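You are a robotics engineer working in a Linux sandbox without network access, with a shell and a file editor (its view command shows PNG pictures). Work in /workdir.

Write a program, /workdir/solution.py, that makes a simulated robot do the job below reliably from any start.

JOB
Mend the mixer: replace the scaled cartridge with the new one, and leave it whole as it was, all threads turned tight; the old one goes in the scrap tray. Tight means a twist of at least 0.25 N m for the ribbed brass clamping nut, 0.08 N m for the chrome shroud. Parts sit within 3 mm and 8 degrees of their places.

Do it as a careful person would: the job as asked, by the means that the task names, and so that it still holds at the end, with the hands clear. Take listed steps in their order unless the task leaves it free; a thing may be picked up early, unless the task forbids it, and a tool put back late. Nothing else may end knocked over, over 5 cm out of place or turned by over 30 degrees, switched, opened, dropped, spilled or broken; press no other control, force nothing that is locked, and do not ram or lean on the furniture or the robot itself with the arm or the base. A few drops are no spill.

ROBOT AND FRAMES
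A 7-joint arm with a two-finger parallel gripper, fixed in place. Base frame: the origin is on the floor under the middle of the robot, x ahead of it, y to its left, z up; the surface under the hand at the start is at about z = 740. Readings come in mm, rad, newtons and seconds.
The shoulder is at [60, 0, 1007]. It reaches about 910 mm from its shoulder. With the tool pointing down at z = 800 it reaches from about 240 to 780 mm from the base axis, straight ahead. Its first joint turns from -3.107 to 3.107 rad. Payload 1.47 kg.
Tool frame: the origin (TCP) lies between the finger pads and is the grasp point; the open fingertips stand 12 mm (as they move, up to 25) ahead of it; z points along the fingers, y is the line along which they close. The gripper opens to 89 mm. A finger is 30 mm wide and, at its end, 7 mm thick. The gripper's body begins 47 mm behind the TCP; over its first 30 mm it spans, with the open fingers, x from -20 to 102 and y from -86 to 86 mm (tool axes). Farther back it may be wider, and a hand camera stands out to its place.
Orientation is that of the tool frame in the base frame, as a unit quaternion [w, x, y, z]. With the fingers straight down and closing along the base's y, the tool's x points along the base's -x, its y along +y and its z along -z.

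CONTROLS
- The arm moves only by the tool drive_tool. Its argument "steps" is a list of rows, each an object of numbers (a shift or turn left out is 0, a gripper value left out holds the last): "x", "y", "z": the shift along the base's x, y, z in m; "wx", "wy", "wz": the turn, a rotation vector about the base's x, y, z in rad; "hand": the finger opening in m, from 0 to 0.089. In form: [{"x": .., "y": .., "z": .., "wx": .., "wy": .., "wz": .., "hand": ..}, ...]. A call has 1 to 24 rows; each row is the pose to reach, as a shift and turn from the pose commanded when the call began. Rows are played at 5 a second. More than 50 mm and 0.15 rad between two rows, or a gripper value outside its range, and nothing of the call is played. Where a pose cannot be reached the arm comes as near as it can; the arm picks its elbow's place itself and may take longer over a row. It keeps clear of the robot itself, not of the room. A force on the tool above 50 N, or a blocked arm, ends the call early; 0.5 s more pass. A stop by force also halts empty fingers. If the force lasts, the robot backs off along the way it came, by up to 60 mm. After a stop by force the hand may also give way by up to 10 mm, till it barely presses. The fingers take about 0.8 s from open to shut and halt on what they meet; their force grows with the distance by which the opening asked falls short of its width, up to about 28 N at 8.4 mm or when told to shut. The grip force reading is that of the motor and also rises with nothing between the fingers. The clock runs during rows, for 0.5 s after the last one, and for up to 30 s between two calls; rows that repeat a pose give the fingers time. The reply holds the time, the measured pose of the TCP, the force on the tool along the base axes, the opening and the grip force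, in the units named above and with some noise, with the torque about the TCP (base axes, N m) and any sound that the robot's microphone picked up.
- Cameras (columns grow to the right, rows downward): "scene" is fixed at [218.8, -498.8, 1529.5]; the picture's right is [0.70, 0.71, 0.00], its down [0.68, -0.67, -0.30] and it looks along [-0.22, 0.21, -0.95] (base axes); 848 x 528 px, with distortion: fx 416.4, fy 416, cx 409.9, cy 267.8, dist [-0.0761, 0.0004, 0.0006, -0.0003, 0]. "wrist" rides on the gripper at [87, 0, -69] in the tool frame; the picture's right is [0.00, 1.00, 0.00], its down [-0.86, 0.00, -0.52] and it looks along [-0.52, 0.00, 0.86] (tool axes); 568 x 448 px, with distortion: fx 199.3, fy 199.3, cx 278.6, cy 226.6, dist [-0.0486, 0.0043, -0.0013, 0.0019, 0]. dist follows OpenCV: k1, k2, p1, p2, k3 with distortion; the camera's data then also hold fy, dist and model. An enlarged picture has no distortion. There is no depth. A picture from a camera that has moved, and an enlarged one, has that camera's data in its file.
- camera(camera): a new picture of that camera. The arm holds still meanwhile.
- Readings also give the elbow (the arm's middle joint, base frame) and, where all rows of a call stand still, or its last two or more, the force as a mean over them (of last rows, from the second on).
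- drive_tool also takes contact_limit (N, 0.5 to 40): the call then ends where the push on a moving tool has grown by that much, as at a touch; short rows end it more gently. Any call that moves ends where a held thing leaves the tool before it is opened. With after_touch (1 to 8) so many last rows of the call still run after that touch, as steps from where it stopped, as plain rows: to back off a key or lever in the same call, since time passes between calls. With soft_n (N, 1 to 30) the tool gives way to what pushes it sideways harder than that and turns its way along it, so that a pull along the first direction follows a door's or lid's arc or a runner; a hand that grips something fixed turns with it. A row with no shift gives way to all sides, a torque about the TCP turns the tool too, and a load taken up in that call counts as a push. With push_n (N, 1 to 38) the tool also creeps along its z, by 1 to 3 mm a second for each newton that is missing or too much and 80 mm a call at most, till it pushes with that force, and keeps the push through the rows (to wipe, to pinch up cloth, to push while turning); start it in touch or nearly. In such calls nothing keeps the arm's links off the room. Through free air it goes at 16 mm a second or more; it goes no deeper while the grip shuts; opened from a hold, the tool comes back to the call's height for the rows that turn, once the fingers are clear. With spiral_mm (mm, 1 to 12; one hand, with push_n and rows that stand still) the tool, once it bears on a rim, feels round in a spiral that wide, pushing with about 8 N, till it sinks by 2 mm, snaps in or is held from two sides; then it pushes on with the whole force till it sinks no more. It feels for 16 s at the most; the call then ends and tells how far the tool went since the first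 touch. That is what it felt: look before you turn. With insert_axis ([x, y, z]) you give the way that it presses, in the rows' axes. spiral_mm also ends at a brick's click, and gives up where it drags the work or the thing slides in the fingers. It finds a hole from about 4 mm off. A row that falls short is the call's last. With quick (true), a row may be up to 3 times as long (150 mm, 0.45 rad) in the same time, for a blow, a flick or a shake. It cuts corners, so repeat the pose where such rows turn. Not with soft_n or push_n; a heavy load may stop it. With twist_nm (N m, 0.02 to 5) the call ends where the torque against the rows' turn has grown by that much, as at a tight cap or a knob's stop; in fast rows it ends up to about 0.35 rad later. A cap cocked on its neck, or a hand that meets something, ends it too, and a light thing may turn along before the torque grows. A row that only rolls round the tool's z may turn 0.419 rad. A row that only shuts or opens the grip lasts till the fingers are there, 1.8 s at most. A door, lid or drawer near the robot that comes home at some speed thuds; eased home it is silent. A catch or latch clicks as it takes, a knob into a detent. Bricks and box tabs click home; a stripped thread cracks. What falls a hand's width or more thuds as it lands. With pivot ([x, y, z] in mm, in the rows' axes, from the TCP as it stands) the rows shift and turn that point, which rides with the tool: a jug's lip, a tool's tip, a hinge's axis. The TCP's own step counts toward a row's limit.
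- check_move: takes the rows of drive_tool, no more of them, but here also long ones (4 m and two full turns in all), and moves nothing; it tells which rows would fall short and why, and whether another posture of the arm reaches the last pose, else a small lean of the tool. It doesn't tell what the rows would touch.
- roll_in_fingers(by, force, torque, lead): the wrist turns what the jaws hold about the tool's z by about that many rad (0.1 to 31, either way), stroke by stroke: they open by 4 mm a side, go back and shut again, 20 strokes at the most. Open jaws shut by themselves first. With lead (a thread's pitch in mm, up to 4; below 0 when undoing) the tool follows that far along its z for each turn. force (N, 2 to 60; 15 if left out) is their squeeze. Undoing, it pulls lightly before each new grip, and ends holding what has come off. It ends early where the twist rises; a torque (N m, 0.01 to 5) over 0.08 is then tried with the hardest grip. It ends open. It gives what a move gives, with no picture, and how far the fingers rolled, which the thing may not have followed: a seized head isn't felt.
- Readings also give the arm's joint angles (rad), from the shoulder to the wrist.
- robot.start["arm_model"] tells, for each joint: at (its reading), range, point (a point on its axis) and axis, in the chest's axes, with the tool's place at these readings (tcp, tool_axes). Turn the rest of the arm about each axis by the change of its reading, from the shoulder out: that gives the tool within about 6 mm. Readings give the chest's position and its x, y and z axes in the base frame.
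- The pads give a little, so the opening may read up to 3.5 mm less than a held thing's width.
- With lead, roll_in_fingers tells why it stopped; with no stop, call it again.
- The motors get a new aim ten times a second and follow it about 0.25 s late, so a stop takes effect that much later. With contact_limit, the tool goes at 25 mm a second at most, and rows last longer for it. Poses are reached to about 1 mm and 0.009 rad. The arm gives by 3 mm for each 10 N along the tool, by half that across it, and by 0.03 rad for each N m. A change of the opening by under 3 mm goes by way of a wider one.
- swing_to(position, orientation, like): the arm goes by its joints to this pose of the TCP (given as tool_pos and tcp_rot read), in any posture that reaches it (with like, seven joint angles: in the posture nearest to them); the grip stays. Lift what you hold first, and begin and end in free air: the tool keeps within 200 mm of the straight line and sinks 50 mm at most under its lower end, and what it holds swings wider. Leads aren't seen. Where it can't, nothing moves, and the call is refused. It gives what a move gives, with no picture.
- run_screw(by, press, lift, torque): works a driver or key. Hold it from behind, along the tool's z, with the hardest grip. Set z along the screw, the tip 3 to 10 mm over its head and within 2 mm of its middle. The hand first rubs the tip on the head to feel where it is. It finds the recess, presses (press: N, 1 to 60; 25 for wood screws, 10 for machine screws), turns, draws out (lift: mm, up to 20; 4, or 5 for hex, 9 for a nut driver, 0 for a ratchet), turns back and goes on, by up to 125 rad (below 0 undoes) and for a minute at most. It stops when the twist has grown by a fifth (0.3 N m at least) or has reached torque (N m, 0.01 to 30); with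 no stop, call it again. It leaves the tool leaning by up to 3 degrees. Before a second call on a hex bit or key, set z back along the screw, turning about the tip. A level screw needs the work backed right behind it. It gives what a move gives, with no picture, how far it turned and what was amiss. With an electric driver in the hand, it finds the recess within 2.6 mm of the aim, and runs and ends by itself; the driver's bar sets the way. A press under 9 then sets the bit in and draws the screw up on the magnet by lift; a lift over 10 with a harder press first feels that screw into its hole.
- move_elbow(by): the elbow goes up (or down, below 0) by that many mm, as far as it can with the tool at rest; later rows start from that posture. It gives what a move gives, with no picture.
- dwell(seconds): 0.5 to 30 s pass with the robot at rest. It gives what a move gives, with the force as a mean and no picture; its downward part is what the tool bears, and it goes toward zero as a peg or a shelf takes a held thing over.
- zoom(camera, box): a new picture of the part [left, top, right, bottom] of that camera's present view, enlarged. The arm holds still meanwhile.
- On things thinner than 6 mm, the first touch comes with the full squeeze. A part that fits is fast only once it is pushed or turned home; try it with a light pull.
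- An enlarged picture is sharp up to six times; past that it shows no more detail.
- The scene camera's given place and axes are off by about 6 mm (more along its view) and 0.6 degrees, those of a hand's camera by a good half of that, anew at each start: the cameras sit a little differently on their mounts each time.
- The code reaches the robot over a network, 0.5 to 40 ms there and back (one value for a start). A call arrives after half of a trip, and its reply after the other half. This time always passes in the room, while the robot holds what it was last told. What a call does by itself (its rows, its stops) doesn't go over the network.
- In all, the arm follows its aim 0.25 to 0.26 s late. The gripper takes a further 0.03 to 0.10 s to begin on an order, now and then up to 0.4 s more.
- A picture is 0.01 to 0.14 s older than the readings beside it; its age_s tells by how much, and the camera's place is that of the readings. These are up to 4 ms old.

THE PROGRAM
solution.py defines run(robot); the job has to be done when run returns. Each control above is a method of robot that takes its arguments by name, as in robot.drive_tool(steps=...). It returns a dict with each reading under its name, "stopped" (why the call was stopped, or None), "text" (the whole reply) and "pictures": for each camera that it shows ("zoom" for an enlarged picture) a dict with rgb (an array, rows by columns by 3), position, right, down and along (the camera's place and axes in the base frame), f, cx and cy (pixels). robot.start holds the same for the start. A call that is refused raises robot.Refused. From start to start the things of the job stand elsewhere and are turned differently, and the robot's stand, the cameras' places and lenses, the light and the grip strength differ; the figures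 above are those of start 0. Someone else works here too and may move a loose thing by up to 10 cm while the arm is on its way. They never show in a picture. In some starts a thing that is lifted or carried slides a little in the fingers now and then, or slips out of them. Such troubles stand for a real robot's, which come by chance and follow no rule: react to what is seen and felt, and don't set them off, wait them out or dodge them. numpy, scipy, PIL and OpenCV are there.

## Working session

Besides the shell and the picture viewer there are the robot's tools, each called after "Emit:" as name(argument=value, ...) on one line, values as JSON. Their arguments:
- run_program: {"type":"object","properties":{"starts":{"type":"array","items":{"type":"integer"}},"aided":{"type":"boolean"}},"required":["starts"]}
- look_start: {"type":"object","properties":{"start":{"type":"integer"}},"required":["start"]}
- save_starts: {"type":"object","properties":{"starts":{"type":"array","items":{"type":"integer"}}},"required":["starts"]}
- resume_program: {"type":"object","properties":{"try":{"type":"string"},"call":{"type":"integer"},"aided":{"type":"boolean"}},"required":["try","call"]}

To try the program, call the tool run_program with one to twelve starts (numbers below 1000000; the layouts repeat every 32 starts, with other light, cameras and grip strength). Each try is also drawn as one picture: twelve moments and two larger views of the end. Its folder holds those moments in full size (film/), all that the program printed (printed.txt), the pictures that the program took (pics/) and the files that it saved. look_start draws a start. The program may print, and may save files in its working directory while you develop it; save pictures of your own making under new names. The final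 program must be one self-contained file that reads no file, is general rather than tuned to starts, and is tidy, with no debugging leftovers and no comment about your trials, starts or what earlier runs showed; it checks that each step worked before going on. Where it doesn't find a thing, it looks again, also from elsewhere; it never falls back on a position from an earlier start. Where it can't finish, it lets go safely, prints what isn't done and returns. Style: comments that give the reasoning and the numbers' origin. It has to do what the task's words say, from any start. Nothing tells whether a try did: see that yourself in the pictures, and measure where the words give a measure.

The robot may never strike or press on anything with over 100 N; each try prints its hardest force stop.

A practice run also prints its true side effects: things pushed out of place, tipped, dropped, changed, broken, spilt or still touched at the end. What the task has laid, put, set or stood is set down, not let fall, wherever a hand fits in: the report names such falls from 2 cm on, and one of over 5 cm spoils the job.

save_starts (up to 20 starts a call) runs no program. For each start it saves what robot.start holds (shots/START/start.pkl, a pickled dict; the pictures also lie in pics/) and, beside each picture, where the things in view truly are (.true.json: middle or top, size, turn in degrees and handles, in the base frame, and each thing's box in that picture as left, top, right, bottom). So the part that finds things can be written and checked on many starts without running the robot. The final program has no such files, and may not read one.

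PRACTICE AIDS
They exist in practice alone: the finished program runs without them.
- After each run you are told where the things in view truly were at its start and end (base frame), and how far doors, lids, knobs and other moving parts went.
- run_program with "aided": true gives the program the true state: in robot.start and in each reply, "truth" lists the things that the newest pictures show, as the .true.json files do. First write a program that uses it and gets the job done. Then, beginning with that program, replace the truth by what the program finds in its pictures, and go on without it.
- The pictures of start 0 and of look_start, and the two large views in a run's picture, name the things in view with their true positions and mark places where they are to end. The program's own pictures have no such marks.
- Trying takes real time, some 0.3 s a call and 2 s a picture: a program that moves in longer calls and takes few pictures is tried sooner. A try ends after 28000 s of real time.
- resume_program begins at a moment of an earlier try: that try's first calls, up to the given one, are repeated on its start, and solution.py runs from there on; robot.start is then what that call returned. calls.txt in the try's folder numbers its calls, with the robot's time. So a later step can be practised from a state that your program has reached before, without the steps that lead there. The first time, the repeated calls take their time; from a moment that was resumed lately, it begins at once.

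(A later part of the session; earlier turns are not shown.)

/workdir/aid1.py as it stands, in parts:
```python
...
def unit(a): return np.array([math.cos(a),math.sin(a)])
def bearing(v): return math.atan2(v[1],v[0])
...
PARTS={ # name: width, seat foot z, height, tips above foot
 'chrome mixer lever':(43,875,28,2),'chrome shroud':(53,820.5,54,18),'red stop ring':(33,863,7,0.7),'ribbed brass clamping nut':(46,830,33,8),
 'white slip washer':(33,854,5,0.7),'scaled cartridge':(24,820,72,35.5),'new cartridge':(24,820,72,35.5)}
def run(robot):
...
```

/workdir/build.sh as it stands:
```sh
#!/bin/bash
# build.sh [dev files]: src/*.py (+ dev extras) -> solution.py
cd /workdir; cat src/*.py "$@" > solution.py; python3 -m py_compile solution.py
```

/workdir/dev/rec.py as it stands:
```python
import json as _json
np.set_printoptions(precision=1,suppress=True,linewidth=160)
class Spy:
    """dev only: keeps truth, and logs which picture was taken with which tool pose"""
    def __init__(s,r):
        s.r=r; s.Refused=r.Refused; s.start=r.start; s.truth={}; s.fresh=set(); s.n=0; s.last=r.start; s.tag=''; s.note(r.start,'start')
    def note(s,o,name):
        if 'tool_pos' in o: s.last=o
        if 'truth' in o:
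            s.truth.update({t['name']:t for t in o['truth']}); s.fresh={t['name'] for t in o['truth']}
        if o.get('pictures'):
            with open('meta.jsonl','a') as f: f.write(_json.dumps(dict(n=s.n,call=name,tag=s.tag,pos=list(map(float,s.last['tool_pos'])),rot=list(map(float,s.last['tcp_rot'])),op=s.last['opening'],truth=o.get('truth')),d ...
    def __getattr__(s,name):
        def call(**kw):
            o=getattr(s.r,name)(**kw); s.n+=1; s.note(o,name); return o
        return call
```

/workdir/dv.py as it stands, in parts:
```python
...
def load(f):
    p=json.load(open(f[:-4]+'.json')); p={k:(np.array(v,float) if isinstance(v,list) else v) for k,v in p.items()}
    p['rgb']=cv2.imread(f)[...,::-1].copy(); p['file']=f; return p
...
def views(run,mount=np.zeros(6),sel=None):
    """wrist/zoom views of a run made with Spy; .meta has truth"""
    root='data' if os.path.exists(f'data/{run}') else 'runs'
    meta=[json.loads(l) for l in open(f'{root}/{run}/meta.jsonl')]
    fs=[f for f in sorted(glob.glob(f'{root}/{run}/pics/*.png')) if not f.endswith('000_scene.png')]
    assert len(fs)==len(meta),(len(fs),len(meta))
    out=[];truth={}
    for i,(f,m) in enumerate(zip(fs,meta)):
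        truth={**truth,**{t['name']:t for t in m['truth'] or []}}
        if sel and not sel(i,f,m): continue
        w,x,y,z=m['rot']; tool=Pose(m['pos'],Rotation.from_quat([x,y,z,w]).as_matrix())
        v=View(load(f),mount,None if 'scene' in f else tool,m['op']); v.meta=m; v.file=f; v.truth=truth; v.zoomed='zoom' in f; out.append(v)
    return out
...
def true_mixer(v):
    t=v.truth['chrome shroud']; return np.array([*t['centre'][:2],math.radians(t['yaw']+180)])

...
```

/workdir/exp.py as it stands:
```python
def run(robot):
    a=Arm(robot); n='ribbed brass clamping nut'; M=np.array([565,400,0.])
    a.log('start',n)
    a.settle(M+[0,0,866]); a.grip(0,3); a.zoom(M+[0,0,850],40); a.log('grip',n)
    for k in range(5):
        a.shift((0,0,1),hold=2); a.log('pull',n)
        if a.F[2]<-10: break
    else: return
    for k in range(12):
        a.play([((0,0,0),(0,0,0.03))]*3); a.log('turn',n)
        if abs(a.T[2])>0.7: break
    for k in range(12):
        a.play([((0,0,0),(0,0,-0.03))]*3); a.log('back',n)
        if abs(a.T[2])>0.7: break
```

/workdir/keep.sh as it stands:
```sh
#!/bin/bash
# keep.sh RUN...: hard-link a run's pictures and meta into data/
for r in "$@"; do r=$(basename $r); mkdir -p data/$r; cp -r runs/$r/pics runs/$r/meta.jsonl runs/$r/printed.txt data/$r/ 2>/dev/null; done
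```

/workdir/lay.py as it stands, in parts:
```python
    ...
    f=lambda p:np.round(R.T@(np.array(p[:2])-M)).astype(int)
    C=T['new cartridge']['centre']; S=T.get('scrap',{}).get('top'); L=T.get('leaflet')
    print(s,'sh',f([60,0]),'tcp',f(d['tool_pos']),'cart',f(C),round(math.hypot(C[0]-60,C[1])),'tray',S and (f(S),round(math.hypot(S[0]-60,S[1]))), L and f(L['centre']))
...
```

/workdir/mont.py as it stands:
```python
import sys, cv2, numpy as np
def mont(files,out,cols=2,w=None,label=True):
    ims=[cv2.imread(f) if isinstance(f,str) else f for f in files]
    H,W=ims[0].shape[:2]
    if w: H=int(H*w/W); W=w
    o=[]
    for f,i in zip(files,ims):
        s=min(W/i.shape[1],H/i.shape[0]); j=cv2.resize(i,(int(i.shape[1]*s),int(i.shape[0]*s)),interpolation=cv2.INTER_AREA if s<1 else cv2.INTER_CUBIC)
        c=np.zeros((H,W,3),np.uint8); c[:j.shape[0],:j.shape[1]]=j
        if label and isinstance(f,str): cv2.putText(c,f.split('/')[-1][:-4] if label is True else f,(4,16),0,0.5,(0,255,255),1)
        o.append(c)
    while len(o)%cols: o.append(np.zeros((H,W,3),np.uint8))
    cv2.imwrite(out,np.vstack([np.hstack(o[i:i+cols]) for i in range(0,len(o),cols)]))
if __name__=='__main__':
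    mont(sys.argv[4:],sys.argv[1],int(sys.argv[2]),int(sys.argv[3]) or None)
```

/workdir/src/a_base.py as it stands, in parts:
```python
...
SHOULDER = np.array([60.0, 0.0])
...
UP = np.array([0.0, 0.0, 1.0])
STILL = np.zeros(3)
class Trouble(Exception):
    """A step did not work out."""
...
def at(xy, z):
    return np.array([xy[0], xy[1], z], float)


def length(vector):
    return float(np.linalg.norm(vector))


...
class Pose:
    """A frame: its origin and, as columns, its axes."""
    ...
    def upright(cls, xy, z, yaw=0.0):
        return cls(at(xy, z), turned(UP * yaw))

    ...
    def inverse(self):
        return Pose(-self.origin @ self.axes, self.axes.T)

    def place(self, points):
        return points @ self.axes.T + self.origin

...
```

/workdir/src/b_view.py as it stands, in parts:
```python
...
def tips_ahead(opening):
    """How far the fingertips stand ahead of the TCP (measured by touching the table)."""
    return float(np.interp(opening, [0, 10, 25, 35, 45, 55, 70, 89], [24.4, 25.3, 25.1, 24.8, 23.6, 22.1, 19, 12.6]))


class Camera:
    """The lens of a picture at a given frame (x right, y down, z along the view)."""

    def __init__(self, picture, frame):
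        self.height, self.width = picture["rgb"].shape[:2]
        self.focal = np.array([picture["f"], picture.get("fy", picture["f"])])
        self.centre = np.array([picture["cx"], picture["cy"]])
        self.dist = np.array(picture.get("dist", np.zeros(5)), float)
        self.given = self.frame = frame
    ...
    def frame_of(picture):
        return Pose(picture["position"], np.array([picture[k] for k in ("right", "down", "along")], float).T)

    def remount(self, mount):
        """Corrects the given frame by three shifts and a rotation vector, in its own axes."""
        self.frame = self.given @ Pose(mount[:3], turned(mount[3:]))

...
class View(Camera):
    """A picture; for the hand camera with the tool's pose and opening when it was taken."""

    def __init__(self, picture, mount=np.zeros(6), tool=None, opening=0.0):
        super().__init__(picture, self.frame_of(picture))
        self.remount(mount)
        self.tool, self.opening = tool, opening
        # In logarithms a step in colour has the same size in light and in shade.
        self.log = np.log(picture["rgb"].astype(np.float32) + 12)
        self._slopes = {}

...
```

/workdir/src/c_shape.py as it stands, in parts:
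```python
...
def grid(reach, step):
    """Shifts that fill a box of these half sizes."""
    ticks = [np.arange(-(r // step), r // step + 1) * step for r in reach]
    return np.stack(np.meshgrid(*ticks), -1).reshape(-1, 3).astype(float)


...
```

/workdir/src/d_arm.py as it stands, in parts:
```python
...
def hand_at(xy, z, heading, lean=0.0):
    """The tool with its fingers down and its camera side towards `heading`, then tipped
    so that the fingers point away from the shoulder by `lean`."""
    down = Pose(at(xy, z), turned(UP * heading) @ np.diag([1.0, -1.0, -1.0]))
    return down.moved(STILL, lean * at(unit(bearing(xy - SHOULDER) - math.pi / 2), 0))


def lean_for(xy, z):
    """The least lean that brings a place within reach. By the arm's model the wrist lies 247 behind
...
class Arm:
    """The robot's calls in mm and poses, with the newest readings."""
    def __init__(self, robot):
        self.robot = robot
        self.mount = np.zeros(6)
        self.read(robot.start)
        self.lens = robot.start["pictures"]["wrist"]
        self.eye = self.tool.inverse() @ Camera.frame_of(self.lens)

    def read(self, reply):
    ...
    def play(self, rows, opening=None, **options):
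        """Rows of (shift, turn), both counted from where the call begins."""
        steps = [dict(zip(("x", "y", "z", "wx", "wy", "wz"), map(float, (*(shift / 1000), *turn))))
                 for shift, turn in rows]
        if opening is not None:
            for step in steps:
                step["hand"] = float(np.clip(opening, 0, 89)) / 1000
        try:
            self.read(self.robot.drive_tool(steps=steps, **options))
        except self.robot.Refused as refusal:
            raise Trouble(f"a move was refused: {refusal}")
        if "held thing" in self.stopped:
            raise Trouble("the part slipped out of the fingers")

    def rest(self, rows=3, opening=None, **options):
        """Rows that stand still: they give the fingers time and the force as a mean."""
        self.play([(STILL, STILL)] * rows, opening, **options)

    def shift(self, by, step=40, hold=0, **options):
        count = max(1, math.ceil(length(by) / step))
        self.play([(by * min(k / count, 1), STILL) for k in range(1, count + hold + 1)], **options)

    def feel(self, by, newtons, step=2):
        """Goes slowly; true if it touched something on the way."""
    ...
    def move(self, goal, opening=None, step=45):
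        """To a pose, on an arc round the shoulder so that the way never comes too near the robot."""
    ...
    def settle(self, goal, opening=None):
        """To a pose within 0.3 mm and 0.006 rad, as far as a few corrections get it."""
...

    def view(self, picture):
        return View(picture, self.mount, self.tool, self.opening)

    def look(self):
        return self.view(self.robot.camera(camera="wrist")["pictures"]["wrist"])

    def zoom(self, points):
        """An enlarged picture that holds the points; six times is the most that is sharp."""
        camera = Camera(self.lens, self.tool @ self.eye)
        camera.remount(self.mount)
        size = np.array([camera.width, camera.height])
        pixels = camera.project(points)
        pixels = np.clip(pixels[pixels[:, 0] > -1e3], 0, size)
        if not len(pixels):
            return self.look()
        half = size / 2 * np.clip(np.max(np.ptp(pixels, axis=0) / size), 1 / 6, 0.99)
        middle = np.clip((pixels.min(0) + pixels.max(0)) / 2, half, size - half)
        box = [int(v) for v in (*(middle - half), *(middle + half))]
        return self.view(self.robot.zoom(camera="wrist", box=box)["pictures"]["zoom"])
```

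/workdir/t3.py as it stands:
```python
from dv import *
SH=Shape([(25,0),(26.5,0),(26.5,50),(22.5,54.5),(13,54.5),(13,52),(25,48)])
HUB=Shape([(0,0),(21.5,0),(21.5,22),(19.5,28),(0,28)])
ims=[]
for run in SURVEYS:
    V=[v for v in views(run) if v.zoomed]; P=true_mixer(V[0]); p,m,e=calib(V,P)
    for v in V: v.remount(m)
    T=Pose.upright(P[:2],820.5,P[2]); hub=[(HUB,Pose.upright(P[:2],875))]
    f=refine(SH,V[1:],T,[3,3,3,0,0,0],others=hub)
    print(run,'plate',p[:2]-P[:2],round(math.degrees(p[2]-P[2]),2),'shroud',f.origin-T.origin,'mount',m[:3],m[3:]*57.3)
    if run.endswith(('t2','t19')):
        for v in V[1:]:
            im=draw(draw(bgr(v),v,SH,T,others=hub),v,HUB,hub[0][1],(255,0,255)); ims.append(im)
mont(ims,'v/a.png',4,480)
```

```bash
cd /workdir
python3 - <<'E'
import re
s=open('/workdir/src/b_view.py').read()
a=s.index('class Camera:'); b=s.index('    def remount')
s=s[:a]+'''def camera_frame(picture):
    """Axes: to the picture's right, down, and along the view."""
    return Pose(picture["position"], np.array([picture[k] for k in ("right", "down", "along")], float).T)


class Camera:
    """The lens of a picture at a given frame."""

    def __init__(self, picture, frame, mount):
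        self.height, self.width = picture["rgb"].shape[:2]
        self.focal = np.array([picture["f"], picture.get("fy", picture["f"])])
        self.centre = np.array([picture["cx"], picture["cy"]])
        self.dist = np.array(picture.get("dist", np.zeros(5)), float)
        self.given = frame
        self.remount(mount)

'''+s[b:]
s=s.replace('''    def __init__(self, picture, mount=np.zeros(6), tool=None, opening=0.0):
        super().__init__(picture, self.frame_of(picture))
        self.remount(mount)
''','''    def __init__(self, picture, frame, mount=np.zeros(6), tool=None, opening=0.0):
        super().__init__(picture, frame, mount)
''')
open('/workdir/src/b_view.py','w').write(s)
s=open('/workdir/src/d_arm.py').read()
s=s.replace("Camera.frame_of(self.lens)","camera_frame(self.lens)")
a=s.index('    def view(self'); b=s.index('        size = np.array')
s=s[:a]+'''    def view(self, picture):
        # A picture gives its axes more finely than the readings do, but its place has an
        # error of its own that does not turn with the hand: that is taken from the tool.
        axes = camera_frame(picture).axes
        frame = Pose(self.tool.origin + axes @ self.eye.axes.T @ self.eye.origin, axes)
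        return View(picture, frame, self.mount, self.tool, self.opening)

    def steady(self):
        """The arm creeps on for a moment after a move, and pictures are older than the readings."""
        if not self.resting:
            self.rest(2)

    def look(self):
        self.steady()
        return self.view(self.robot.camera(camera="wrist")["pictures"]["wrist"])

    def zoom(self, points):
        """An enlarged picture that holds the points; six times is the most that is sharp."""
        self.steady()
        camera = Camera(self.lens, self.tool @ self.eye, self.mount)
'''+s[b:]
s=s.replace('''        self.mount = np.zeros(6)
        self.read''','''        self.mount = np.zeros(6)
        self.resting = True
        self.read''')
s=s.replace('''        try:
            self.read(self.robot.drive_tool''','''        self.resting = not (np.any(rows) or options or opening is not None)
        try:
            self.read(self.robot.drive_tool''')
open('/workdir/src/d_arm.py','w').write(s)
s=open('/workdir/dv.py').read()
s=s.replace("        if sel and not sel(i,f,m): continue\n","        if i==0: w,x,y,z=m['rot']; eye=Pose(m['pos'],Rotation.from_quat([x,y,z,w]).as_matrix()).inverse()@camera_frame(load(f))\n        if sel and not sel(i,f,m): continue\n")
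s=s.replace("v=View(load(f),mount,None if 'scene' in f else tool,m['op']);","p=load(f); c=camera_frame(p); v=View(p,c,mount) if 'scene' in f else View(p,Pose(tool.origin+c.axes@eye.axes.T@eye.origin,c.axes),mount,tool,m['op']);")
open('/workdir/dv.py','w').write(s)
E
python3 t3.py
```

```text
016_start10 plate [-0.26  0.54] 0.2 shroud [ 0.37 -0.38  2.49] mount [ 0.62 -2.   -1.5 ] [ 0.87 -0.58 -0.34]
016_start18 plate [0.04 0.13] -0.03 shroud [-0.44  0.01  4.24] mount [ 0.51  1.96 -0.36] [ 0.46 -0.14  0.26]
016_start19 plate [0.02 0.68] -0.78 shroud [-0.4   0.28  0.6 ] mount [ 0.89  1.54 -0.87] [ 0.19 -0.86  0.5 ]
016_start2 plate [0.05 0.16] -0.12 shroud [-0.39  0.34  3.06] mount [-1.43  0.08  4.68] [-0.04 -0.26 -0.13]
016_start23 plate [0.1  0.28] -0.2 shroud [0.35 0.53 1.78] mount [3.51 0.54 2.01] [-0.1  -0.03 -0.07]
016_start24 plate [-0.24  0.03] 0.17 shroud [-0.05 -0.26  3.07] mount [ 1.05  2.95 -2.71] [ 0.3  -0.11 -0.54]
016_start26 plate [0.02 0.1 ] -0.31 shroud [0.13 0.42 2.92] mount [-3.12  0.79 -1.38] [ 0.14 -0.29  0.42]
016_start3 plate [-0.12  0.44] -0.22 shroud [-0.44  0.    2.44] mount [ 2.26 -3.13  0.5 ] [-0.33 -0.18  0.23]
016_start4 plate [0.13 0.13] 0.14 shroud [-0.28 -0.25  3.25] mount [-2.16  0.8  -3.42] [0.1  0.12 0.16]
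016_start5 plate [-0.2  0.1] -0.12 shroud [0.31 0.43 2.18] mount [-1.14  3.18 -1.86] [ 0.22 -0.19  0.06]
```

```bash
cd /workdir && cat > dev/e_geom.py <<'E'
PARTS={'chrome mixer lever':(43,875,28,2),'chrome shroud':(53,820.5,54,18),'red stop ring':(33,863,7,0.7),'ribbed brass clamping nut':(46,830,33,8),
 'white slip washer':(33,854,5,0.7),'scaled cartridge':(24,820,72,35.5),'new cartridge':(24,820,72,35.5)}
def run(robot):
    robot=Spy(robot); a=Arm(robot)
    try: job(a,robot)
    except Trouble as e: print('FAIL',e)
def job(a,spy):
    t=spy.truth['chrome shroud']; M=np.array(t['centre'][:2]); L=math.radians(t['yaw']+180); out=bearing(M-SHOULDER)
    W=lambda x,y:M+x*unit(L)+y*unit(L+math.pi/2)
    ball=lambda c,r:c+grid([r]*3,r)*0.7
    def go(xy,z,h=None,op=None,**k): a.move(hand_at(xy,z,a.tool.yaw if h is None else h,lean_for(xy,z)),op,**k)
    def log(s,n=None):
        t=spy.truth.get(n) if n in spy.fresh else None
        print(s,f"t={spy.last['clock']} p={a.tool.origin} F={a.force} T={a.twist} op={a.opening} {a.stopped[:60]}",(t['centre'],t['yaw'],t['tilt']) if t else '')
    a.move(Pose(at(a.tool.xy,1040),a.tool.axes))
    P=Pose.upright(M,745,L).place(np.array([[i*85,j*55,0] for i in (1,-1) for j in (1,-1)]))
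    spy.tag='cal'; go(M-70*unit(out),1040,out); a.look(); a.zoom(P)
    for k,d in enumerate((-3,-1,1,3)):
        h=out+d*math.pi/4; go(M-55*unit(out+(k%2-0.5)*1.6),935+30*(k in(0,3)),h); a.zoom(P)
    taken=[(spy.truth['new cartridge']['centre'][:2],110),(spy.truth['scrap']['top'][:2],140),(M,130),(W(100,0),130)]
    def spot():
        c=[W(x,y) for x in range(-400,300,10) for y in range(100,271,10)]
        c=[p for p in c if 330<length(p-SHOULDER)<620 and all(length(p-q)>r for q,r in taken)]
        p=min(c,key=lambda p:length(p-M)); taken.append((p,110)); return p
    def tcp(n,foot): w,_,h,up=PARTS[n]; return foot+up+tips_ahead(w)
    def round_views(tag,xy,z,zc,r,hs=(-2,0,2)):
        spy.tag=tag; o=bearing(xy-SHOULDER)
        for k,d in enumerate(hs): go(xy+(-45*unit(o+d) if k==1 else 0),z,o+d,89); a.zoom(ball(at(xy,zc),r))
    def show(n): spy.tag='held '+n; a.zoom(ball(a.tool.place(np.array([0,0,25.])),45)); log('  held',n)
    def brief(n):
        t=spy.truth[n]; return f"[{t['yaw']:.0f} z{t['centre'][2]:.0f}/{a.tool.z:.1f} F{a.force[2]:.1f} T{a.twist:.2f}]"
    def turn(ang,hold=0,step=0.4,**kw):
        k=math.ceil(abs(ang)/step); a.play([(UP*1.5*ang/6.283*min(i,k)/k,UP*ang*min(i,k)/k) for i in range(1,k+1+hold)],**kw)
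    def back(n,to,z):
        w=PARTS[n][0]; a.rest(1,w+12); ang=a.roll-to; k=math.ceil(abs(ang)/0.4)
        a.play([(STILL,UP*ang*i/k) for i in range(1,k+1)]); a.settle(hand_at(M,z,a.tool.yaw)); a.rest(2,0)
    def undo(n):
        z=tcp(n,PARTS[n][1]); back(n,2.6,z); s=''
        for k in range(14): turn(0.005 if k<8 else 0.02,hold=1); s+=f' {a.twist:.2f}'
        print(n,'break',s,brief(n))
        for stroke in range(8):
            a.shift(UP*1.2,hold=2); s=brief(n)
            for k in range(2): turn(2.5,hold=2); s+=brief(n)
            a.shift(UP*1.5,hold=2); s+=' pull'+brief(n); print(s); z+=1.2
            if a.force[2]>-3:
                a.shift(UP*2,hold=2); print('more',brief(n))
                if a.force[2]>-4: return
            back(n,2.6,z)
        raise Trouble('stuck')
    def tighten(n,tq):
        z=a.tool.z
        for stroke in range(7):
            back(n,-2.6,z); a.shift(-UP,hold=2); s=brief(n)
            for k in range(2):
                turn(-2.5,hold=2,step=0.15,twist_nm=0.1); s+=brief(n)
                if a.stopped: break
            print(s,a.stopped[:70])
            if a.stopped: break
            z=max(z-1.2,tcp(n,PARTS[n][1]))
        s=''
        for k in range(30):
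            turn(-0.015,hold=1); s+=f' {a.twist:.2f}/{math.degrees(a.tool.yaw):.1f}'
            if a.twist>tq: break
        print('tight',s,brief(n))
    def take(n,h,thread=False):
        w,foot,hh,up=PARTS[n]
        round_views('on '+n,M,925 if 'lever' not in n else 935,foot+hh/2,45 if 'lever' not in n else 75)
        go(M,935,h); go(M,tcp(n,foot)+20,h,w+16); a.settle(hand_at(M,tcp(n,foot),h)); a.rest(3,0); show(n)
        if thread: undo(n)
        a.shift(UP*6,3); go(M,tcp(n,900),step=20)
    def put(n,h,off=np.zeros(2)):
        w,foot,hh,up=PARTS[n]; go(M-off,tcp(n,900),h); a.settle(hand_at(M-off,tcp(n,896),h)); show(n)
        a.feel(UP*(tcp(n,foot)-4-a.tool.z),4,3); short=a.tool.z-tcp(n,foot); log(f'  in, short {short:.1f}',n)
        if short>7:
            a.rest(3,push_n=10,spiral_mm=3); log('  spiral',n)
            if a.tool.z-tcp(n,foot)>7: a.feel(UP*(tcp(n,foot)-4-a.tool.z),4,2); log('  in again',n)
    def park(n,xy,z=740,h=None):
        w=PARTS[n][0]; h=bearing(xy-SHOULDER) if h is None else h
        go(xy,a.tool.z,h); go(xy,tcp(n,z)+15,h); show(n); a.feel(-UP*20,2.5); a.rest(2,w+14); a.shift(UP*45); go(xy,860,h,89)
        round_views('at '+n,xy,860,z+PARTS[n][2]/2,45 if 'lever' not in n else 85); go(xy,935)
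    n='chrome mixer lever'; take(n,L+math.pi); p=spot(); taken.append((p+60*unit(L),80)); park(n,p,h=L+math.pi)
    for n,tq in (('chrome shroud',0.2),('red stop ring',0),('ribbed brass clamping nut',0.45),('white slip washer',0)):
        take(n,out,tq>0)
        if tq:
            put(n,out); tighten(n,tq); undo(n); a.shift(UP*6,3); go(M,tcp(n,900),step=20)
        park(n,spot())
    n='scaled cartridge'; take(n,L+math.pi); park(n,np.array(spy.truth['scrap']['top'][:2]),744)
    round_views('on none',M,890,835,40)
    p=np.array(spy.truth['new cartridge']['centre'][:2]); go(p,935); round_views('at new cartridge',p,865,776,45,(-2.4,-.8,.8,2.4))
E
./build.sh dev/rec.py dev/e_geom.py
```

```text
(no output)
```

Emit:
run_program(starts=[12,3], aided=true)

```text
start 12: the program ran to its end; ended at 876 s after 609 calls; force stops 0; side effects: none; picture: runs/017_start12/film.png
truly, at the start (base frame, mm): new cartridge middle [187.0, -487.0, 776.0], turned 89.0 degrees; chrome mixer lever middle [429.0, -515.0, 891.0], turned -180.0 degrees; chrome shroud middle [400.0, -515.0, 847.0], turned 180.0 degrees; scrap top [140.0, -601.0, 744.0], turned -26.0 degrees
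truly, at the end (base frame, mm): new cartridge middle [187.0, -487.0, 776.0], turned 89.0 degrees; white slip washer middle [571.0, -336.0, 742.0], turned -156.0 degrees; red stop ring middle [393.0, -307.0, 743.0], turned -165.0 degrees; chrome mixer lever middle [361.0, -407.0, 756.0], turned 180.0 degrees; ribbed brass clamping nut middle [220.0, -374.0, 756.0], turned 26.0 degrees; chrome shroud middle [469.0, -384.0, 767.0], turned 174.0 degrees; scaled cartridge middle [140.0, -601.0, 780.0], turned -81.0 degrees; scrap top [140.0, -601.0, 744.0], turned -26.0 degrees; scrap tray middle [140.0, -601.0, 757.0], turned -26.0 degrees
T0.01] pull[-108 z855/870.3 F-0.9 T0.00]
more [-108 z857/872.1 F-0.9 T-0.02]
  held t=492.6 p=[ 398.3 -515.4  927.4] F=[ 0.3 -0.2 -0.8] T=0.0 op=47.6  ([398.0, -516.0, 912.0], 113.0, 0)
  in, short 15.3 t=497.1 p=[ 398.1 -515.   876.8] F=[-0.2 -0.7  0.1] T=-0.02 op=47.6 stopped in row 19: the force on the tool changed by as much  ([398.0, -515.0, 861.0], 113.0, 0)
  spiral t=503.0 p=[ 399.7 -514.7  865.8] F=[-1.  -0.3  5.9] T=-0.01 op=47.6 stopped in row 3: it sank and bears again, or is held from t ([400.0, -515.0, 851.0], 114.0, 0)
[114 z851/865.9 F2.5 T-0.01][-29 z850/865.1 F2.4 T0.00][-172 z850/864.9 F2.7 T0.05] 
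[-172 z850/863.8 F2.4 T0.01][46 z849/863.4 F4.5 T0.05][-97 z849/862.6 F1.3 T-0.04] 
[-97 z849/864.4 F0.5 T0.02][119 z848/863.9 F-0.1 T0.04][-24 z847/863.1 F0.8 T0.00] 
[-24 z847/861.4 F1.8 T0.07][-167 z847/860.5 F0.2 T0.05][115 z846/860.2 F0.7 T-0.11] stopped in row 11: the torque grew by the amount asked; the commanded 
tight  -0.01/-150.0 0.02/-151.0 -0.05/-152.2 0.08/-152.8 0.05/-153.7 0.05/-154.5 0.02/-155.3 0.03/-156.3 0.07/-157.0 0.03/-158.0 0.14/-159.0 0.22/-159.4 0.15/-160.1 0.10/-161.4 0.20/-162.1 0.19/-162.8 0.26/-163.6 0.28/-164.4 0.17/-165.3 0.38/-166.1 0.18/-166.9 0.27/-167.8 0.40/-168.7 0.39/-169.2 0.48/-170.2 [101 z846/859.8 F-0.8 T0.48]
ribbed brass clamping nut break  0.16 -0.14 -0.19 -0.25 -0.07 -0.04 -0.28 -0.01 -0.21 -0.31 -0.04 -0.24 -0.04 -0.23 [110 z846/861.3 F-0.3 T-0.23]
[110 z846/861.3 F-4.3 T-0.07][-107 z847/862.0 F-4.5 T-0.01][36 z848/862.6 F-2.1 T0.06] pull[37 z848/862.7 F-5.9 T-0.03]
[37 z848/862.7 F0.8 T0.01][180 z848/863.0 F-1.8 T0.02][-37 z849/863.7 F-1.7 T-0.02] pull[-37 z849/863.7 F-3.3 T0.03]
[-37 z849/864.4 F-2.1 T0.00][106 z849/865.0 F-2.7 T0.06][-110 z850/865.6 F-3.6 T-0.04] pull[-110 z850/865.6 F-3.7 T-0.03]
[-110 z850/864.6 F-4.6 T0.02][33 z851/865.2 F-0.4 T-0.05][176 z852/866.6 F-0.9 T0.03] pull[176 z853/867.4 F-1.4 T-0.01]
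more [176 z854/868.8 F-1.5 T-0.01]
  held t=684.7 p=[ 221.  -372.7  787. ] F=[-0.2  0.1 -0.9] T=0.0 op=46.7  ([221.0, -373.0, 772.0], 26.0, 0)
  held t=736.7 p=[ 399.8 -514.9  879.8] F=[-0.   0.1  0.1] T=0.01 op=33.7  ([400.0, -515.0, 856.0], -180.0, 0)
  held t=743.3 p=[ 568.5 -334.3  782.9] F=[ 0.1 -0.2  0.2] T=-0.01 op=33.7  ([569.0, -334.0, 759.0], -156.0, 0)
  held t=801.5 p=[ 400.3 -514.4  879.9] F=[ 0.1 -0.3  0.5] T=-0.01 op=23.9  ([400.0, -513.0, 856.0], -178.0, 1)
  held t=810.0 p=[ 139.  -601.3  820.1] F=[ 0.3 -0.2 -0.5] T=-0.01 op=23.9  ([138.0, -602.0, 796.0], -81.0, 0)

start 3: the program ran to its end; ended at 897 s after 617 calls; force stops 0; side effects: none; picture: runs/017_start3/film.png
truly, at the start (base frame, mm): new cartridge middle [415.0, 219.0, 776.0], turned 45.0 degrees; chrome mixer lever middle [565.0, 429.0, 891.0], turned -90.0 degrees; chrome shroud middle [565.0, 400.0, 847.0], turned -90.0 degrees; scrap top [622.0, 220.0, 744.0], turned -77.0 degrees
truly, at the end (base frame, mm): new cartridge middle [415.0, 219.0, 776.0], turned 45.0 degrees; white slip washer middle [314.0, 280.0, 742.0], turned -79.0 degrees; red stop ring middle [356.0, 391.0, 743.0], turned -75.0 degrees; chrome mixer lever middle [454.0, 358.0, 756.0], turned -90.0 degrees; ribbed brass clamping nut middle [335.0, 519.0, 756.0], turned 102.0 degrees; chrome shroud middle [434.0, 469.0, 767.0], turned -134.0 degrees; scaled cartridge middle [622.0, 218.0, 780.0], turned 22.0 degrees; scrap top [622.0, 220.0, 744.0], turned -77.0 degrees; scrap tray middle [622.0, 220.0, 757.0], turned -77.0 degrees
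][-14 z852/867.6 F-0.4 T0.03] pull[-15 z853/869.1 F-0.7 T-0.01]
more [-15 z855/870.7 F-0.7 T-0.02]
  held t=496.4 p=[565.7 399.8 927.6] F=[-0.2  0.3 -0.7] T=-0.01 op=46.5  ([565.0, 400.0, 912.0], -172.0, 0)
  in, short 12.9 t=501.1 p=[565.9 400.2 874.4] F=[0.2 0.7 0.3] T=-0.01 op=46.5 stopped in row 21: the force on the tool changed by as much  ([565.0, 400.0, 859.0], -172.0, 0)
  spiral t=506.4 p=[565.5 400.8 866.5] F=[-0.3 -0.9  6. ] T=0.01 op=46.5 stopped in row 3: it sank and bears again, or is held from t ([565.0, 400.0, 851.0], -172.0, 0)
[-172 z851/866.8 F2.2 T0.02][45 z850/866.4 F2.6 T-0.04][-99 z850/865.6 F3.3 T0.03] 
[-99 z850/865.6 F2.2 T0.06][118 z849/865.0 F3.6 T0.00][-25 z849/864.3 F2.4 T0.01] 
[-25 z849/864.0 F1.7 T-0.02][-167 z848/863.3 F3.5 T0.02][50 z847/862.6 F2.6 T0.02] 
[50 z847/862.8 F2.2 T0.00][-94 z847/862.1 F3.6 T-0.04][-173 z846/861.5 F-0.2 T-0.15] stopped in row 11: the torque grew by the amount asked; the commanded 
tight  0.19/-35.2 0.20/-35.9 0.18/-36.7 0.19/-37.4 0.21/-38.3 0.22/-39.2 0.23/-40.2 0.24/-40.9 0.33/-41.8 0.30/-42.6 0.28/-43.4 0.28/-44.3 0.33/-45.0 0.30/-45.8 0.29/-46.9 0.24/-47.5 0.41/-48.5 0.32/-49.2 0.18/-50.6 0.23/-51.1 0.20/-52.0 0.21/-52.7 0.29/-53.8 0.27/-54.8 0.17/-55.4 0.18/-56.5 0.31/-57.2 0.15/-58.0 0.12/-58.9 0.12/-60.1 [175 z846/861.2 F1.3 T0.12]
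ribbed brass clamping nut break  0.03 -0.20 0.12 -0.03 -0.18 -0.38 -0.31 -0.40 -0.21 -0.27 -0.32 -0.19 -0.22 -0.19 [176 z846/862.0 F1.0 T-0.19]
[176 z846/862.0 F-0.7 T-0.07][-46 z847/862.8 F-1.6 T0.06][98 z848/863.4 F-1.8 T-0.04] pull[98 z848/863.4 F-3.5 T-0.06]
[98 z848/862.1 F-0.4 T-0.03][-119 z848/862.9 F-2.7 T0.03][24 z849/863.8 F-1.6 T0.03] pull[24 z849/863.8 F-5.5 T-0.01]
[24 z849/863.6 F-1.8 T-0.05][167 z849/864.2 F-5.4 T0.01][-49 z850/864.8 F-6.3 T0.03] pull[-49 z850/864.8 F-8.0 T0.06]
[-49 z850/865.6 F-1.8 T-0.01][94 z851/866.2 F-3.9 T-0.05][-124 z852/868.0 F-1.2 T0.01] pull[-124 z854/869.6 F-1.0 T-0.02]
more [-124 z856/871.8 F-0.9 T0.02]
  held t=699.9 p=[335.2 519.9 786.1] F=[-0.2  0.  -1. ] T=0.02 op=47.5  ([335.0, 519.0, 770.0], 102.0, 2)
  held t=754.1 p=[565.3 400.  880.2] F=[-0.1  0.2  0.4] T=0.0 op=33.7  ([565.0, 400.0, 857.0], -89.0, 0)
  held t=761.0 p=[314.3 280.6 781.3] F=[0.1 0.2 0. ] T=0.03 op=33.7  ([314.0, 280.0, 758.0], -79.0, 0)
  held t=820.2 p=[565.4 399.4 881.2] F=[0.2 0.2 0.3] T=0.02 op=24.0  ([564.0, 400.0, 856.0], -89.0, 0)
  held t=829.3 p=[621.3 218.9 819.2] F=[ 0.1 -0.1 -0.7] T=0.0 op=24.0  ([621.0, 217.0, 794.0], 22.0, 0)
```

```bash
cd /workdir; ./keep.sh runs/017_*; cut -c1-330 runs/017_start12/printed.txt | head -28; echo; cut -c1-330 runs/017_start3/printed.txt | head -28
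```

```text
  held t=61.4 p=[ 398.9 -514.5  901.1] F=[-2.2 -1.8  2. ] T=0.0 op=43.5  ([429.0, -515.0, 891.0], 180.0, 3)
  held t=68.7 p=[ 329.9 -406.4  776.7] F=[-0.2  0.  -1.1] T=-0.03 op=43.5  ([360.0, -406.0, 766.0], 180.0, 3)
  held t=116.8 p=[ 400.2 -515.1  861. ] F=[0.1 0.3 0.1] T=-0.01 op=54.0  ([400.0, -515.0, 847.0], 180.0, 0)
chrome shroud break  -0.11 -0.17 -0.18 -0.10 -0.19 -0.17 -0.12 -0.14 -0.14 -0.13 -0.12 -0.11 -0.15 -0.15 [-171 z847/861.1 F1.8 T-0.15]
[-171 z847/861.1 F0.2 T-0.08][-27 z848/861.7 F1.2 T0.00][116 z849/862.3 F-1.4 T0.00] pull[116 z849/862.3 F-4.0 T0.00]
[116 z849/862.1 F-2.0 T0.00][-100 z849/862.4 F-2.0 T0.03][43 z850/863.3 F-0.6 T-0.01] pull[43 z851/863.9 F-0.5 T0.02]
more [43 z854/866.9 F-0.6 T-0.01]
  held t=175.4 p=[ 399.8 -514.6  938. ] F=[ 0.1  0.1 -0.6] T=0.0 op=53.2  ([400.0, -515.0, 923.0], -101.0, 0)
  in, short 4.0 t=181.8 p=[ 400.1 -515.1  864.9] F=[ 0.2 -0.2  0.5] T=0.01 op=53.2 stopped in row 13: the force on the tool changed by as much  ([400.0, -515.0, 850.0], -101.0, 0)
[-100 z850/865.3 F2.3 T-0.01][117 z849/864.7 F2.3 T-0.05][-27 z848/864.2 F3.1 T0.01] 
[-27 z848/863.9 F-0.1 T0.02][-170 z848/863.3 F2.4 T-0.02][85 z847/862.7 F0.8 T-0.11] stopped in row 14: the torque grew by the amount asked; the commanded 
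tight  0.11/-171.7 0.17/-172.7 0.16/-173.3 0.16/-174.4 0.13/-175.2 0.17/-175.9 0.14/-176.8 0.18/-177.7 0.15/-178.5 0.47/-178.6 [78 z847/862.7 F0.1 T0.47]
chrome shroud break  -0.15 -0.13 -0.13 -0.14 -0.18 -0.16 -0.14 -0.18 -0.14 -0.18 -0.13 -0.15 -0.14 -0.07 [88 z847/861.1 F-4.2 T-0.07]
[88 z847/861.1 F-5.5 T-0.11][-129 z848/861.7 F-1.4 T-0.01][14 z849/862.2 F-3.2 T0.01] pull[14 z849/862.2 F-6.8 T0.01]
[14 z849/862.2 F-0.4 T-0.01][158 z849/863.0 F-5.8 T0.00][-59 z854/867.9 F-1.0 T-0.01] pull[-59 z854/868.0 F-2.4 T0.00]
more [-59 z856/870.2 F-2.2 T0.01]
  held t=287.3 p=[ 467.9 -384.8  797.2] F=[ 0.1 -0.  -0.6] T=0.01 op=54.0  ([468.0, -385.0, 783.0], 174.0, 0)
  held t=342.0 p=[ 400.1 -514.9  888.6] F=[-0.1  0.   0.1] T=-0.04 op=33.1  ([400.0, -515.0, 867.0], -179.0, 0)
  held t=348.0 p=[ 395.5 -303.9  785.4] F=[0.2 0.6 0. ] T=0.01 op=33.1  ([396.0, -304.0, 764.0], -165.0, 0)
  held t=398.7 p=[ 399.9 -514.9  861.3] F=[-1.8  2.3  1.1] T=-0.05 op=46.7  ([400.0, -515.0, 846.0], -180.0, 0)
ribbed brass clamping nut break  -0.09 -0.03 -0.08 -0.07 0.02 0.06 -0.04 -0.01 0.05 -0.11 0.03 -0.07 0.03 -0.08 [-173 z846/860.7 F-1.3 T-0.08]
[-173 z846/860.7 F-1.2 T-0.03][-30 z847/861.5 F-2.0 T0.02][113 z848/862.1 F-1.1 T-0.01] pull[113 z848/862.2 F-4.3 T-0.01]
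[113 z848/862.6 F-3.3 T-0.08][-104 z848/863.2 F-4.9 T-0.02][39 z849/863.9 F-5.7 T-0.01] pull[39 z849/863.9 F-7.1 T-0.03]
[39 z849/864.1 F-1.2 T-0.01][-177 z849/864.6 F0.5 T-0.07][-35 z850/865.3 F-0.1 T-0.03] pull[-35 z850/865.3 F-1.9 T-0.03]
more [-35 z850/865.3 F-4.7 T-0.05]
[-34 z850/865.6 F-2.0 T0.00][109 z851/865.8 F-0.6 T0.05][-108 z854/869.6 F-1.1 T0.01] pull[-108 z855/870.3 F-0.9 T0.00]
more [-108 z857/872.1 F-0.9 T-0.02]
  held t=492.6 p=[ 398.3 -515.4  927.4] F=[ 0.3 -0.2 -0.8] T=0.0 op=47.6  ([398.0, -516.0, 912.0], 113.0, 0)

  held t=65.5 p=[565.1 399.6 901.1] F=[ 0.  -0.2 -0.1] T=-0.01 op=43.3  ([565.0, 429.0, 891.0], -90.0, 3)
  held t=71.5 p=[453.4 329.  781.3] F=[ 0.2  0.2 -1.3] T=-0.02 op=43.3  ([453.0, 359.0, 771.0], -90.0, 3)
  held t=122.8 p=[564.3 400.  861.1] F=[ 0.4 -0.3  0.2] T=0.04 op=53.7  ([565.0, 400.0, 847.0], -90.0, 0)
chrome shroud break  -0.10 -0.13 -0.19 -0.14 -0.17 -0.16 -0.12 -0.20 -0.14 -0.16 -0.12 -0.16 -0.11 -0.11 [-81 z847/861.3 F3.1 T-0.11]
[-81 z847/861.3 F1.8 T-0.13][62 z848/862.0 F-2.5 T0.07][-154 z849/862.5 F0.1 T-0.02] pull[-154 z849/862.6 F-3.3 T0.01]
[-154 z849/862.4 F-1.8 T0.00][-11 z849/863.0 F-2.4 T0.04][133 z850/863.8 F-0.6 T0.00] pull[133 z852/865.9 F-0.7 T-0.02]
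more [133 z854/867.5 F-0.6 T0.03]
  held t=179.5 p=[565.6 400.3 936.4] F=[-0.2 -0.2 -0.5] T=-0.02 op=52.9  ([566.0, 400.0, 923.0], -29.0, 0)
  in, short 43.2 t=182.9 p=[565.5 399.5 904.1] F=[ 0.   0.5 -0.6] T=-0.02 op=52.9 stopped in row 14: the force on the tool changed by as much  ([566.0, 400.0, 890.0], -29.0, 0)
  spiral t=189.2 p=[564.6 400.  863.1] F=[-0.1 -1.1  4.3] T=-0.01 op=53.1 stopped in row 3: it sank and bears again, or is held from t ([565.0, 400.0, 850.0], -29.0, 0)
[-29 z850/863.0 F1.9 T-0.01][-172 z849/862.4 F3.1 T0.00][44 z848/861.8 F2.8 T-0.01] 
[44 z848/862.8 F3.3 T0.00][-99 z848/862.0 F2.0 T0.01][158 z847/861.6 F0.1 T-0.13] stopped in row 14: the torque grew by the amount asked; the commanded 
tight  0.16/-52.6 0.12/-53.4 0.15/-54.3 0.14/-55.0 0.16/-55.9 0.12/-57.0 0.16/-57.7 0.12/-58.8 0.14/-59.5 0.16/-60.3 0.22/-60.9 [150 z847/861.5 F-0.2 T0.22]
chrome shroud break  0.02 -0.14 -0.15 -0.16 -0.13 -0.19 -0.17 -0.19 -0.16 -0.17 -0.13 -0.14 -0.11 -0.14 [159 z847/860.9 F0.6 T-0.14]
[159 z847/860.9 F-0.3 T-0.09][-58 z848/861.5 F-3.3 T0.02][86 z849/862.2 F-2.9 T-0.01] pull[86 z849/862.2 F-3.9 T0.04]
[86 z849/862.4 F-1.9 T0.02][-130 z849/863.3 F-5.3 T-0.01][13 z851/865.0 F-0.5 T0.02] pull[13 z853/866.8 F-0.7 T-0.01]
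more [13 z855/868.7 F-0.3 T-0.01]
  held t=290.5 p=[434.2 470.2 795.7] F=[-0.1  0.  -0.7] T=0.03 op=53.7  ([434.0, 469.0, 782.0], -135.0, 1)
  held t=342.1 p=[565.  399.7 888.5] F=[0.4 0.4 0. ] T=0.02 op=33.5  ([565.0, 400.0, 866.0], -90.0, 0)
  held t=348.4 p=[355.6 390.2 781. ] F=[ 0.1  0.2 -0.1] T=0.01 op=33.5  ([356.0, 391.0, 759.0], -75.0, 0)
  held t=402.3 p=[564.6 399.9 862.1] F=[-0.2  0.3  0.3] T=-0.03 op=47.5  ([565.0, 400.0, 846.0], -90.0, 0)
ribbed brass clamping nut break  -0.07 -0.10 0.08 -0.16 -0.11 -0.17 -0.02 -0.08 0.15 -0.05 -0.10 -0.07 0.06 0.09 [-82 z846/862.0 F0.9 T0.09]
[-82 z846/862.0 F-0.7 T-0.01][62 z847/862.8 F-0.8 T-0.03][-156 z848/863.2 F-0.7 T0.00] pull[-156 z848/863.3 F-3.1 T-0.03]
[-156 z848/863.0 F-1.4 T-0.04][-12 z848/863.7 F-3.0 T0.05][132 z849/864.3 F-2.3 T-0.01] pull[132 z849/864.3 F-5.4 T-0.03]
[132 z849/864.1 F-1.8 T0.03][-85 z849/864.8 F-3.1 T0.02][59 z850/865.4 F-2.6 T-0.02] pull[59 z850/865.4 F-4.5 T-0.06]
[59 z850/865.7 F0.4 T-0.04][-158 z851/866.6 F-3.2 T-0.02][-14 z852/867.6 F-0.4 T0.03] pull[-15 z853/869.1 F-0.7 T-0.01]
more [-15 z855/870.7 F-0.7 T-0.02]
  held t=496.4 p=[565.7 399.8 927.6] F=[-0.2  0.3 -0.7] T=-0.01 op=46.5  ([565.0, 400.0, 912.0], -172.0, 0)
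```

```bash
cd /workdir
python3 - <<'E'
s=open('/workdir/dev/e_geom.py').read()
a=s.index("    n='chrome mixer lever'; take")
s=s[:a]
s=s.replace("        spy.tag=tag; o=","        return go(xy,935)\n        spy.tag=tag; o=")
a=s.index("    spy.tag='cal'"); b=s.index("    taken=[")
s=s[:a]+"    go(M-70*unit(out),1040,out); a.look()\n"+s[b:]
s+='''    def ladder(n,tqs):
        go(M,935,out); go(M,tcp(n,PARTS[n][1]),out,PARTS[n][0]+16); a.settle(hand_at(M,tcp(n,PARTS[n][1]),out)); show(n)
        for tq in tqs:
            o=spy.roll_in_fingers(by=3,force=25,lead=1.5,torque=tq); a.read(o); a.resting=False
            print(tq,brief(n),o['clock'],o.get('fingers rolled'),o.get('strokes'),o.get('heard'),a.stopped[:60])
            if tq==tqs[0]: print(o['text'])
            a.settle(hand_at(M,tcp(n,PARTS[n][1]),a.tool.yaw))
    n='chrome mixer lever'; take(n,L+math.pi); p=spot(); taken.append((p+60*unit(L),80)); park(n,p,h=L+math.pi)
    if abs(L%6.283-math.pi/2)>0.1 and M[0]>375:
        ladder('chrome shroud',(0.1,0.14,0.18,0.22,0.26,0.3,0.4,0.5,0.6,0.8,1.0))
    else:
        for n in ('chrome shroud','red stop ring'):
            take(n,out,'shroud' in n); park(n,spot())
        ladder('ribbed brass clamping nut',(0.15,0.2,0.25,0.3,0.35,0.4,0.45,0.5,0.6,0.7,0.8,1.0,1.3))
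    a.rest(2,80); go(M,935)
'''
open('/workdir/dev/e_tq.py','w').write(s)
E
./build.sh dev/rec.py dev/e_tq.py
```

```text
(no output)
```

Emit:
run_program(starts=[12,3], aided=true)

```text
start 12: the program ran to its end; ended at 25 s after 18 calls; force stops 0; side effects: none; picture: runs/018_start12/film.png
truly, at the start (base frame, mm): new cartridge middle [187.0, -487.0, 776.0], turned 89.0 degrees; chrome mixer lever middle [429.0, -515.0, 891.0], turned -180.0 degrees; chrome shroud middle [400.0, -515.0, 847.0], turned 180.0 degrees; scrap top [140.0, -601.0, 744.0], turned -26.0 degrees
truly, at the end (base frame, mm): new cartridge middle [187.0, -487.0, 776.0], turned 89.0 degrees; chrome mixer lever middle [256.0, -501.0, 752.0], turned 159.0 degrees; chrome shroud middle [400.0, -515.0, 847.0], turned 180.0 degrees; scaled cartridge middle [400.0, -514.0, 856.0], turned 180.0 degrees; scrap top [140.0, -601.0, 744.0], turned -26.0 degrees; scrap tray middle [140.0, -601.0, 757.0], turned -26.0 degrees
  held t=20.3 p=[ 399.5 -514.7  900.7] F=[-0.1  0.2 -0.2] T=0.03 op=43.4  ([429.0, -515.0, 891.0], 180.0, 3)
FAIL the part slipped out of the fingers

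start 3: the program ran to its end; ended at 417 s after 194 calls; force stops 0; side effects: none; picture: runs/018_start3/film.png
truly, at the start (base frame, mm): new cartridge middle [415.0, 219.0, 776.0], turned 45.0 degrees; chrome mixer lever middle [565.0, 429.0, 891.0], turned -90.0 degrees; chrome shroud middle [565.0, 400.0, 847.0], turned -90.0 degrees; scrap top [622.0, 220.0, 744.0], turned -77.0 degrees
truly, at the end (base frame, mm): new cartridge middle [415.0, 219.0, 776.0], turned 45.0 degrees; white slip washer middle [565.0, 400.0, 856.0], turned -90.0 degrees; red stop ring middle [356.0, 391.0, 743.0], turned -75.0 degrees; chrome mixer lever middle [456.0, 360.0, 756.0], turned -90.0 degrees; ribbed brass clamping nut middle [565.0, 400.0, 846.0], turned -111.0 degrees; chrome shroud middle [435.0, 471.0, 767.0], turned -18.0 degrees; scaled cartridge middle [563.0, 400.0, 856.0], turned -90.0 degrees; scrap top [622.0, 220.0, 744.0], turned -77.0 degrees; scrap tray middle [622.0, 220.0, 757.0], turned -77.0 degrees; leaflet middle [897.0, 610.0, 873.0], turned -94.0 degrees
0.1 -0.3  2.5] T=-0.03 op=53.6  ([565.0, 400.0, 847.0], -90.0, 0)
chrome shroud break  0.03 -0.08 -0.13 -0.12 -0.15 -0.13 -0.14 -0.14 -0.14 -0.15 -0.11 -0.18 -0.15 -0.10 [-82 z847/860.8 F0.0 T-0.10]
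[-82 z847/860.8 F0.4 T-0.13][62 z848/861.6 F-3.3 T0.05][-155 z849/862.1 F-2.7 T-0.01] pull[-155 z849/862.1 F-3.8 T0.02]
[-155 z849/861.8 F-1.6 T-0.02][-11 z849/862.3 F-5.3 T0.01][132 z851/864.6 F-0.5 T-0.02] pull[132 z853/866.1 F-0.5 T0.02]
more [132 z855/867.9 F-0.4 T-0.01]
  held t=103.8 p=[435.3 469.5 796.2] F=[ 0.2 -0.1 -0.7] T=0.0 op=53.2  ([436.0, 470.0, 783.0], -18.0, 0)
  held t=121.7 p=[564.8 399.9 887.6] F=[-0.3  0.3  0.7] T=-0.01 op=33.2  ([565.0, 400.0, 866.0], -90.0, 0)
  held t=128.2 p=[355.9 391.  780.6] F=[ 0.1 -0.1 -0.1] T=-0.03 op=33.2  ([356.0, 391.0, 759.0], -75.0, 0)
  held t=143.9 p=[564.9 400.5 861.5] F=[-0.1 -0.2  0.1] T=0.01 op=62.3  ([565.0, 400.0, 846.0], -90.0, 0)
0.15 [-92 z846/861.7 F0.1 T0.01] 155.9 0.035 2 None the twist at the wrist rose to the torque asked for
clock: 155.9
tool_pos: [565.1, 400.4, 861.7]
tcp_rot: [-0.001, 0.952, 0.307, 0.0]
ft_force: [-0.4, -0.2, 0.3]
mean force: [0.04, -0.13, 0.1]
ft_torque: [0.01, 0.0, 0.01]
opening: 70.9
finger_force: 0.0
joint angles: [0.194, 0.833, 0.726, 1.326, -0.557, 1.189, 0.337]
elbow: [292.5, 82.4, 1174.7]
chest position: [0.0, 0.0, 1007.0]
chest axes: [[1.0, 0.0, 0.0], [0.0, 1.0, 0.0], [0.0, 0.0, 1.0]]
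fingers rolled: 0.035
strokes: 2
stopped: the twist at the wrist rose to the torque asked for
0.2 [-93 z846/862.4 F-0.1 T-0.02] 172.0 0.0 2 None the twist at the wrist rose to the torque asked for
0.25 [-95 z846/862.3 F-0.1 T0.01] 187.7 0.017 2 None the twist at the wrist rose to the torque asked for
0.3 [-102 z846/861.1 F-0.1 T-0.02] 203.5 0.017 2 None the twist at the wrist rose to the torque asked for
0.35 [-104 z846/862.3 F-0.0 T0.02] 219.2 0.017 2 None the twist at the wrist rose to the torque asked for
0.4 [-105 z846/861.6 F-0.0 T0.00] 234.8 0.017 2 None the twist at the wrist rose to the torque asked for
0.45 [-105 z846/861.4 F0.1 T-0.01] 250.8 0.017 2 None the twist at the wrist rose to the torque asked for
0.5 [-105 z846/861.2 F-0.2 T0.03] 266.5 0.017 2 None the twist at the wrist rose to the torque asked for
0.6 [-108 z846/863.7 F-0.4 T0.01] 298.9 3.002 4 None 
0.7 [-110 z846/861.4 F0.1 T-0.01] 327.5 3.002 3 None 
0.8 [-110 z846/862.6 F-0.4 T-0.01] 345.6 3.002 2 None 
1.0 [-111 z846/862.9 F0.0 T0.03] 375.9 3.002 3 None 
1.3 [-111 z846/862.3 F-0.4 T-0.01] 412.4 3.002 4 None
```

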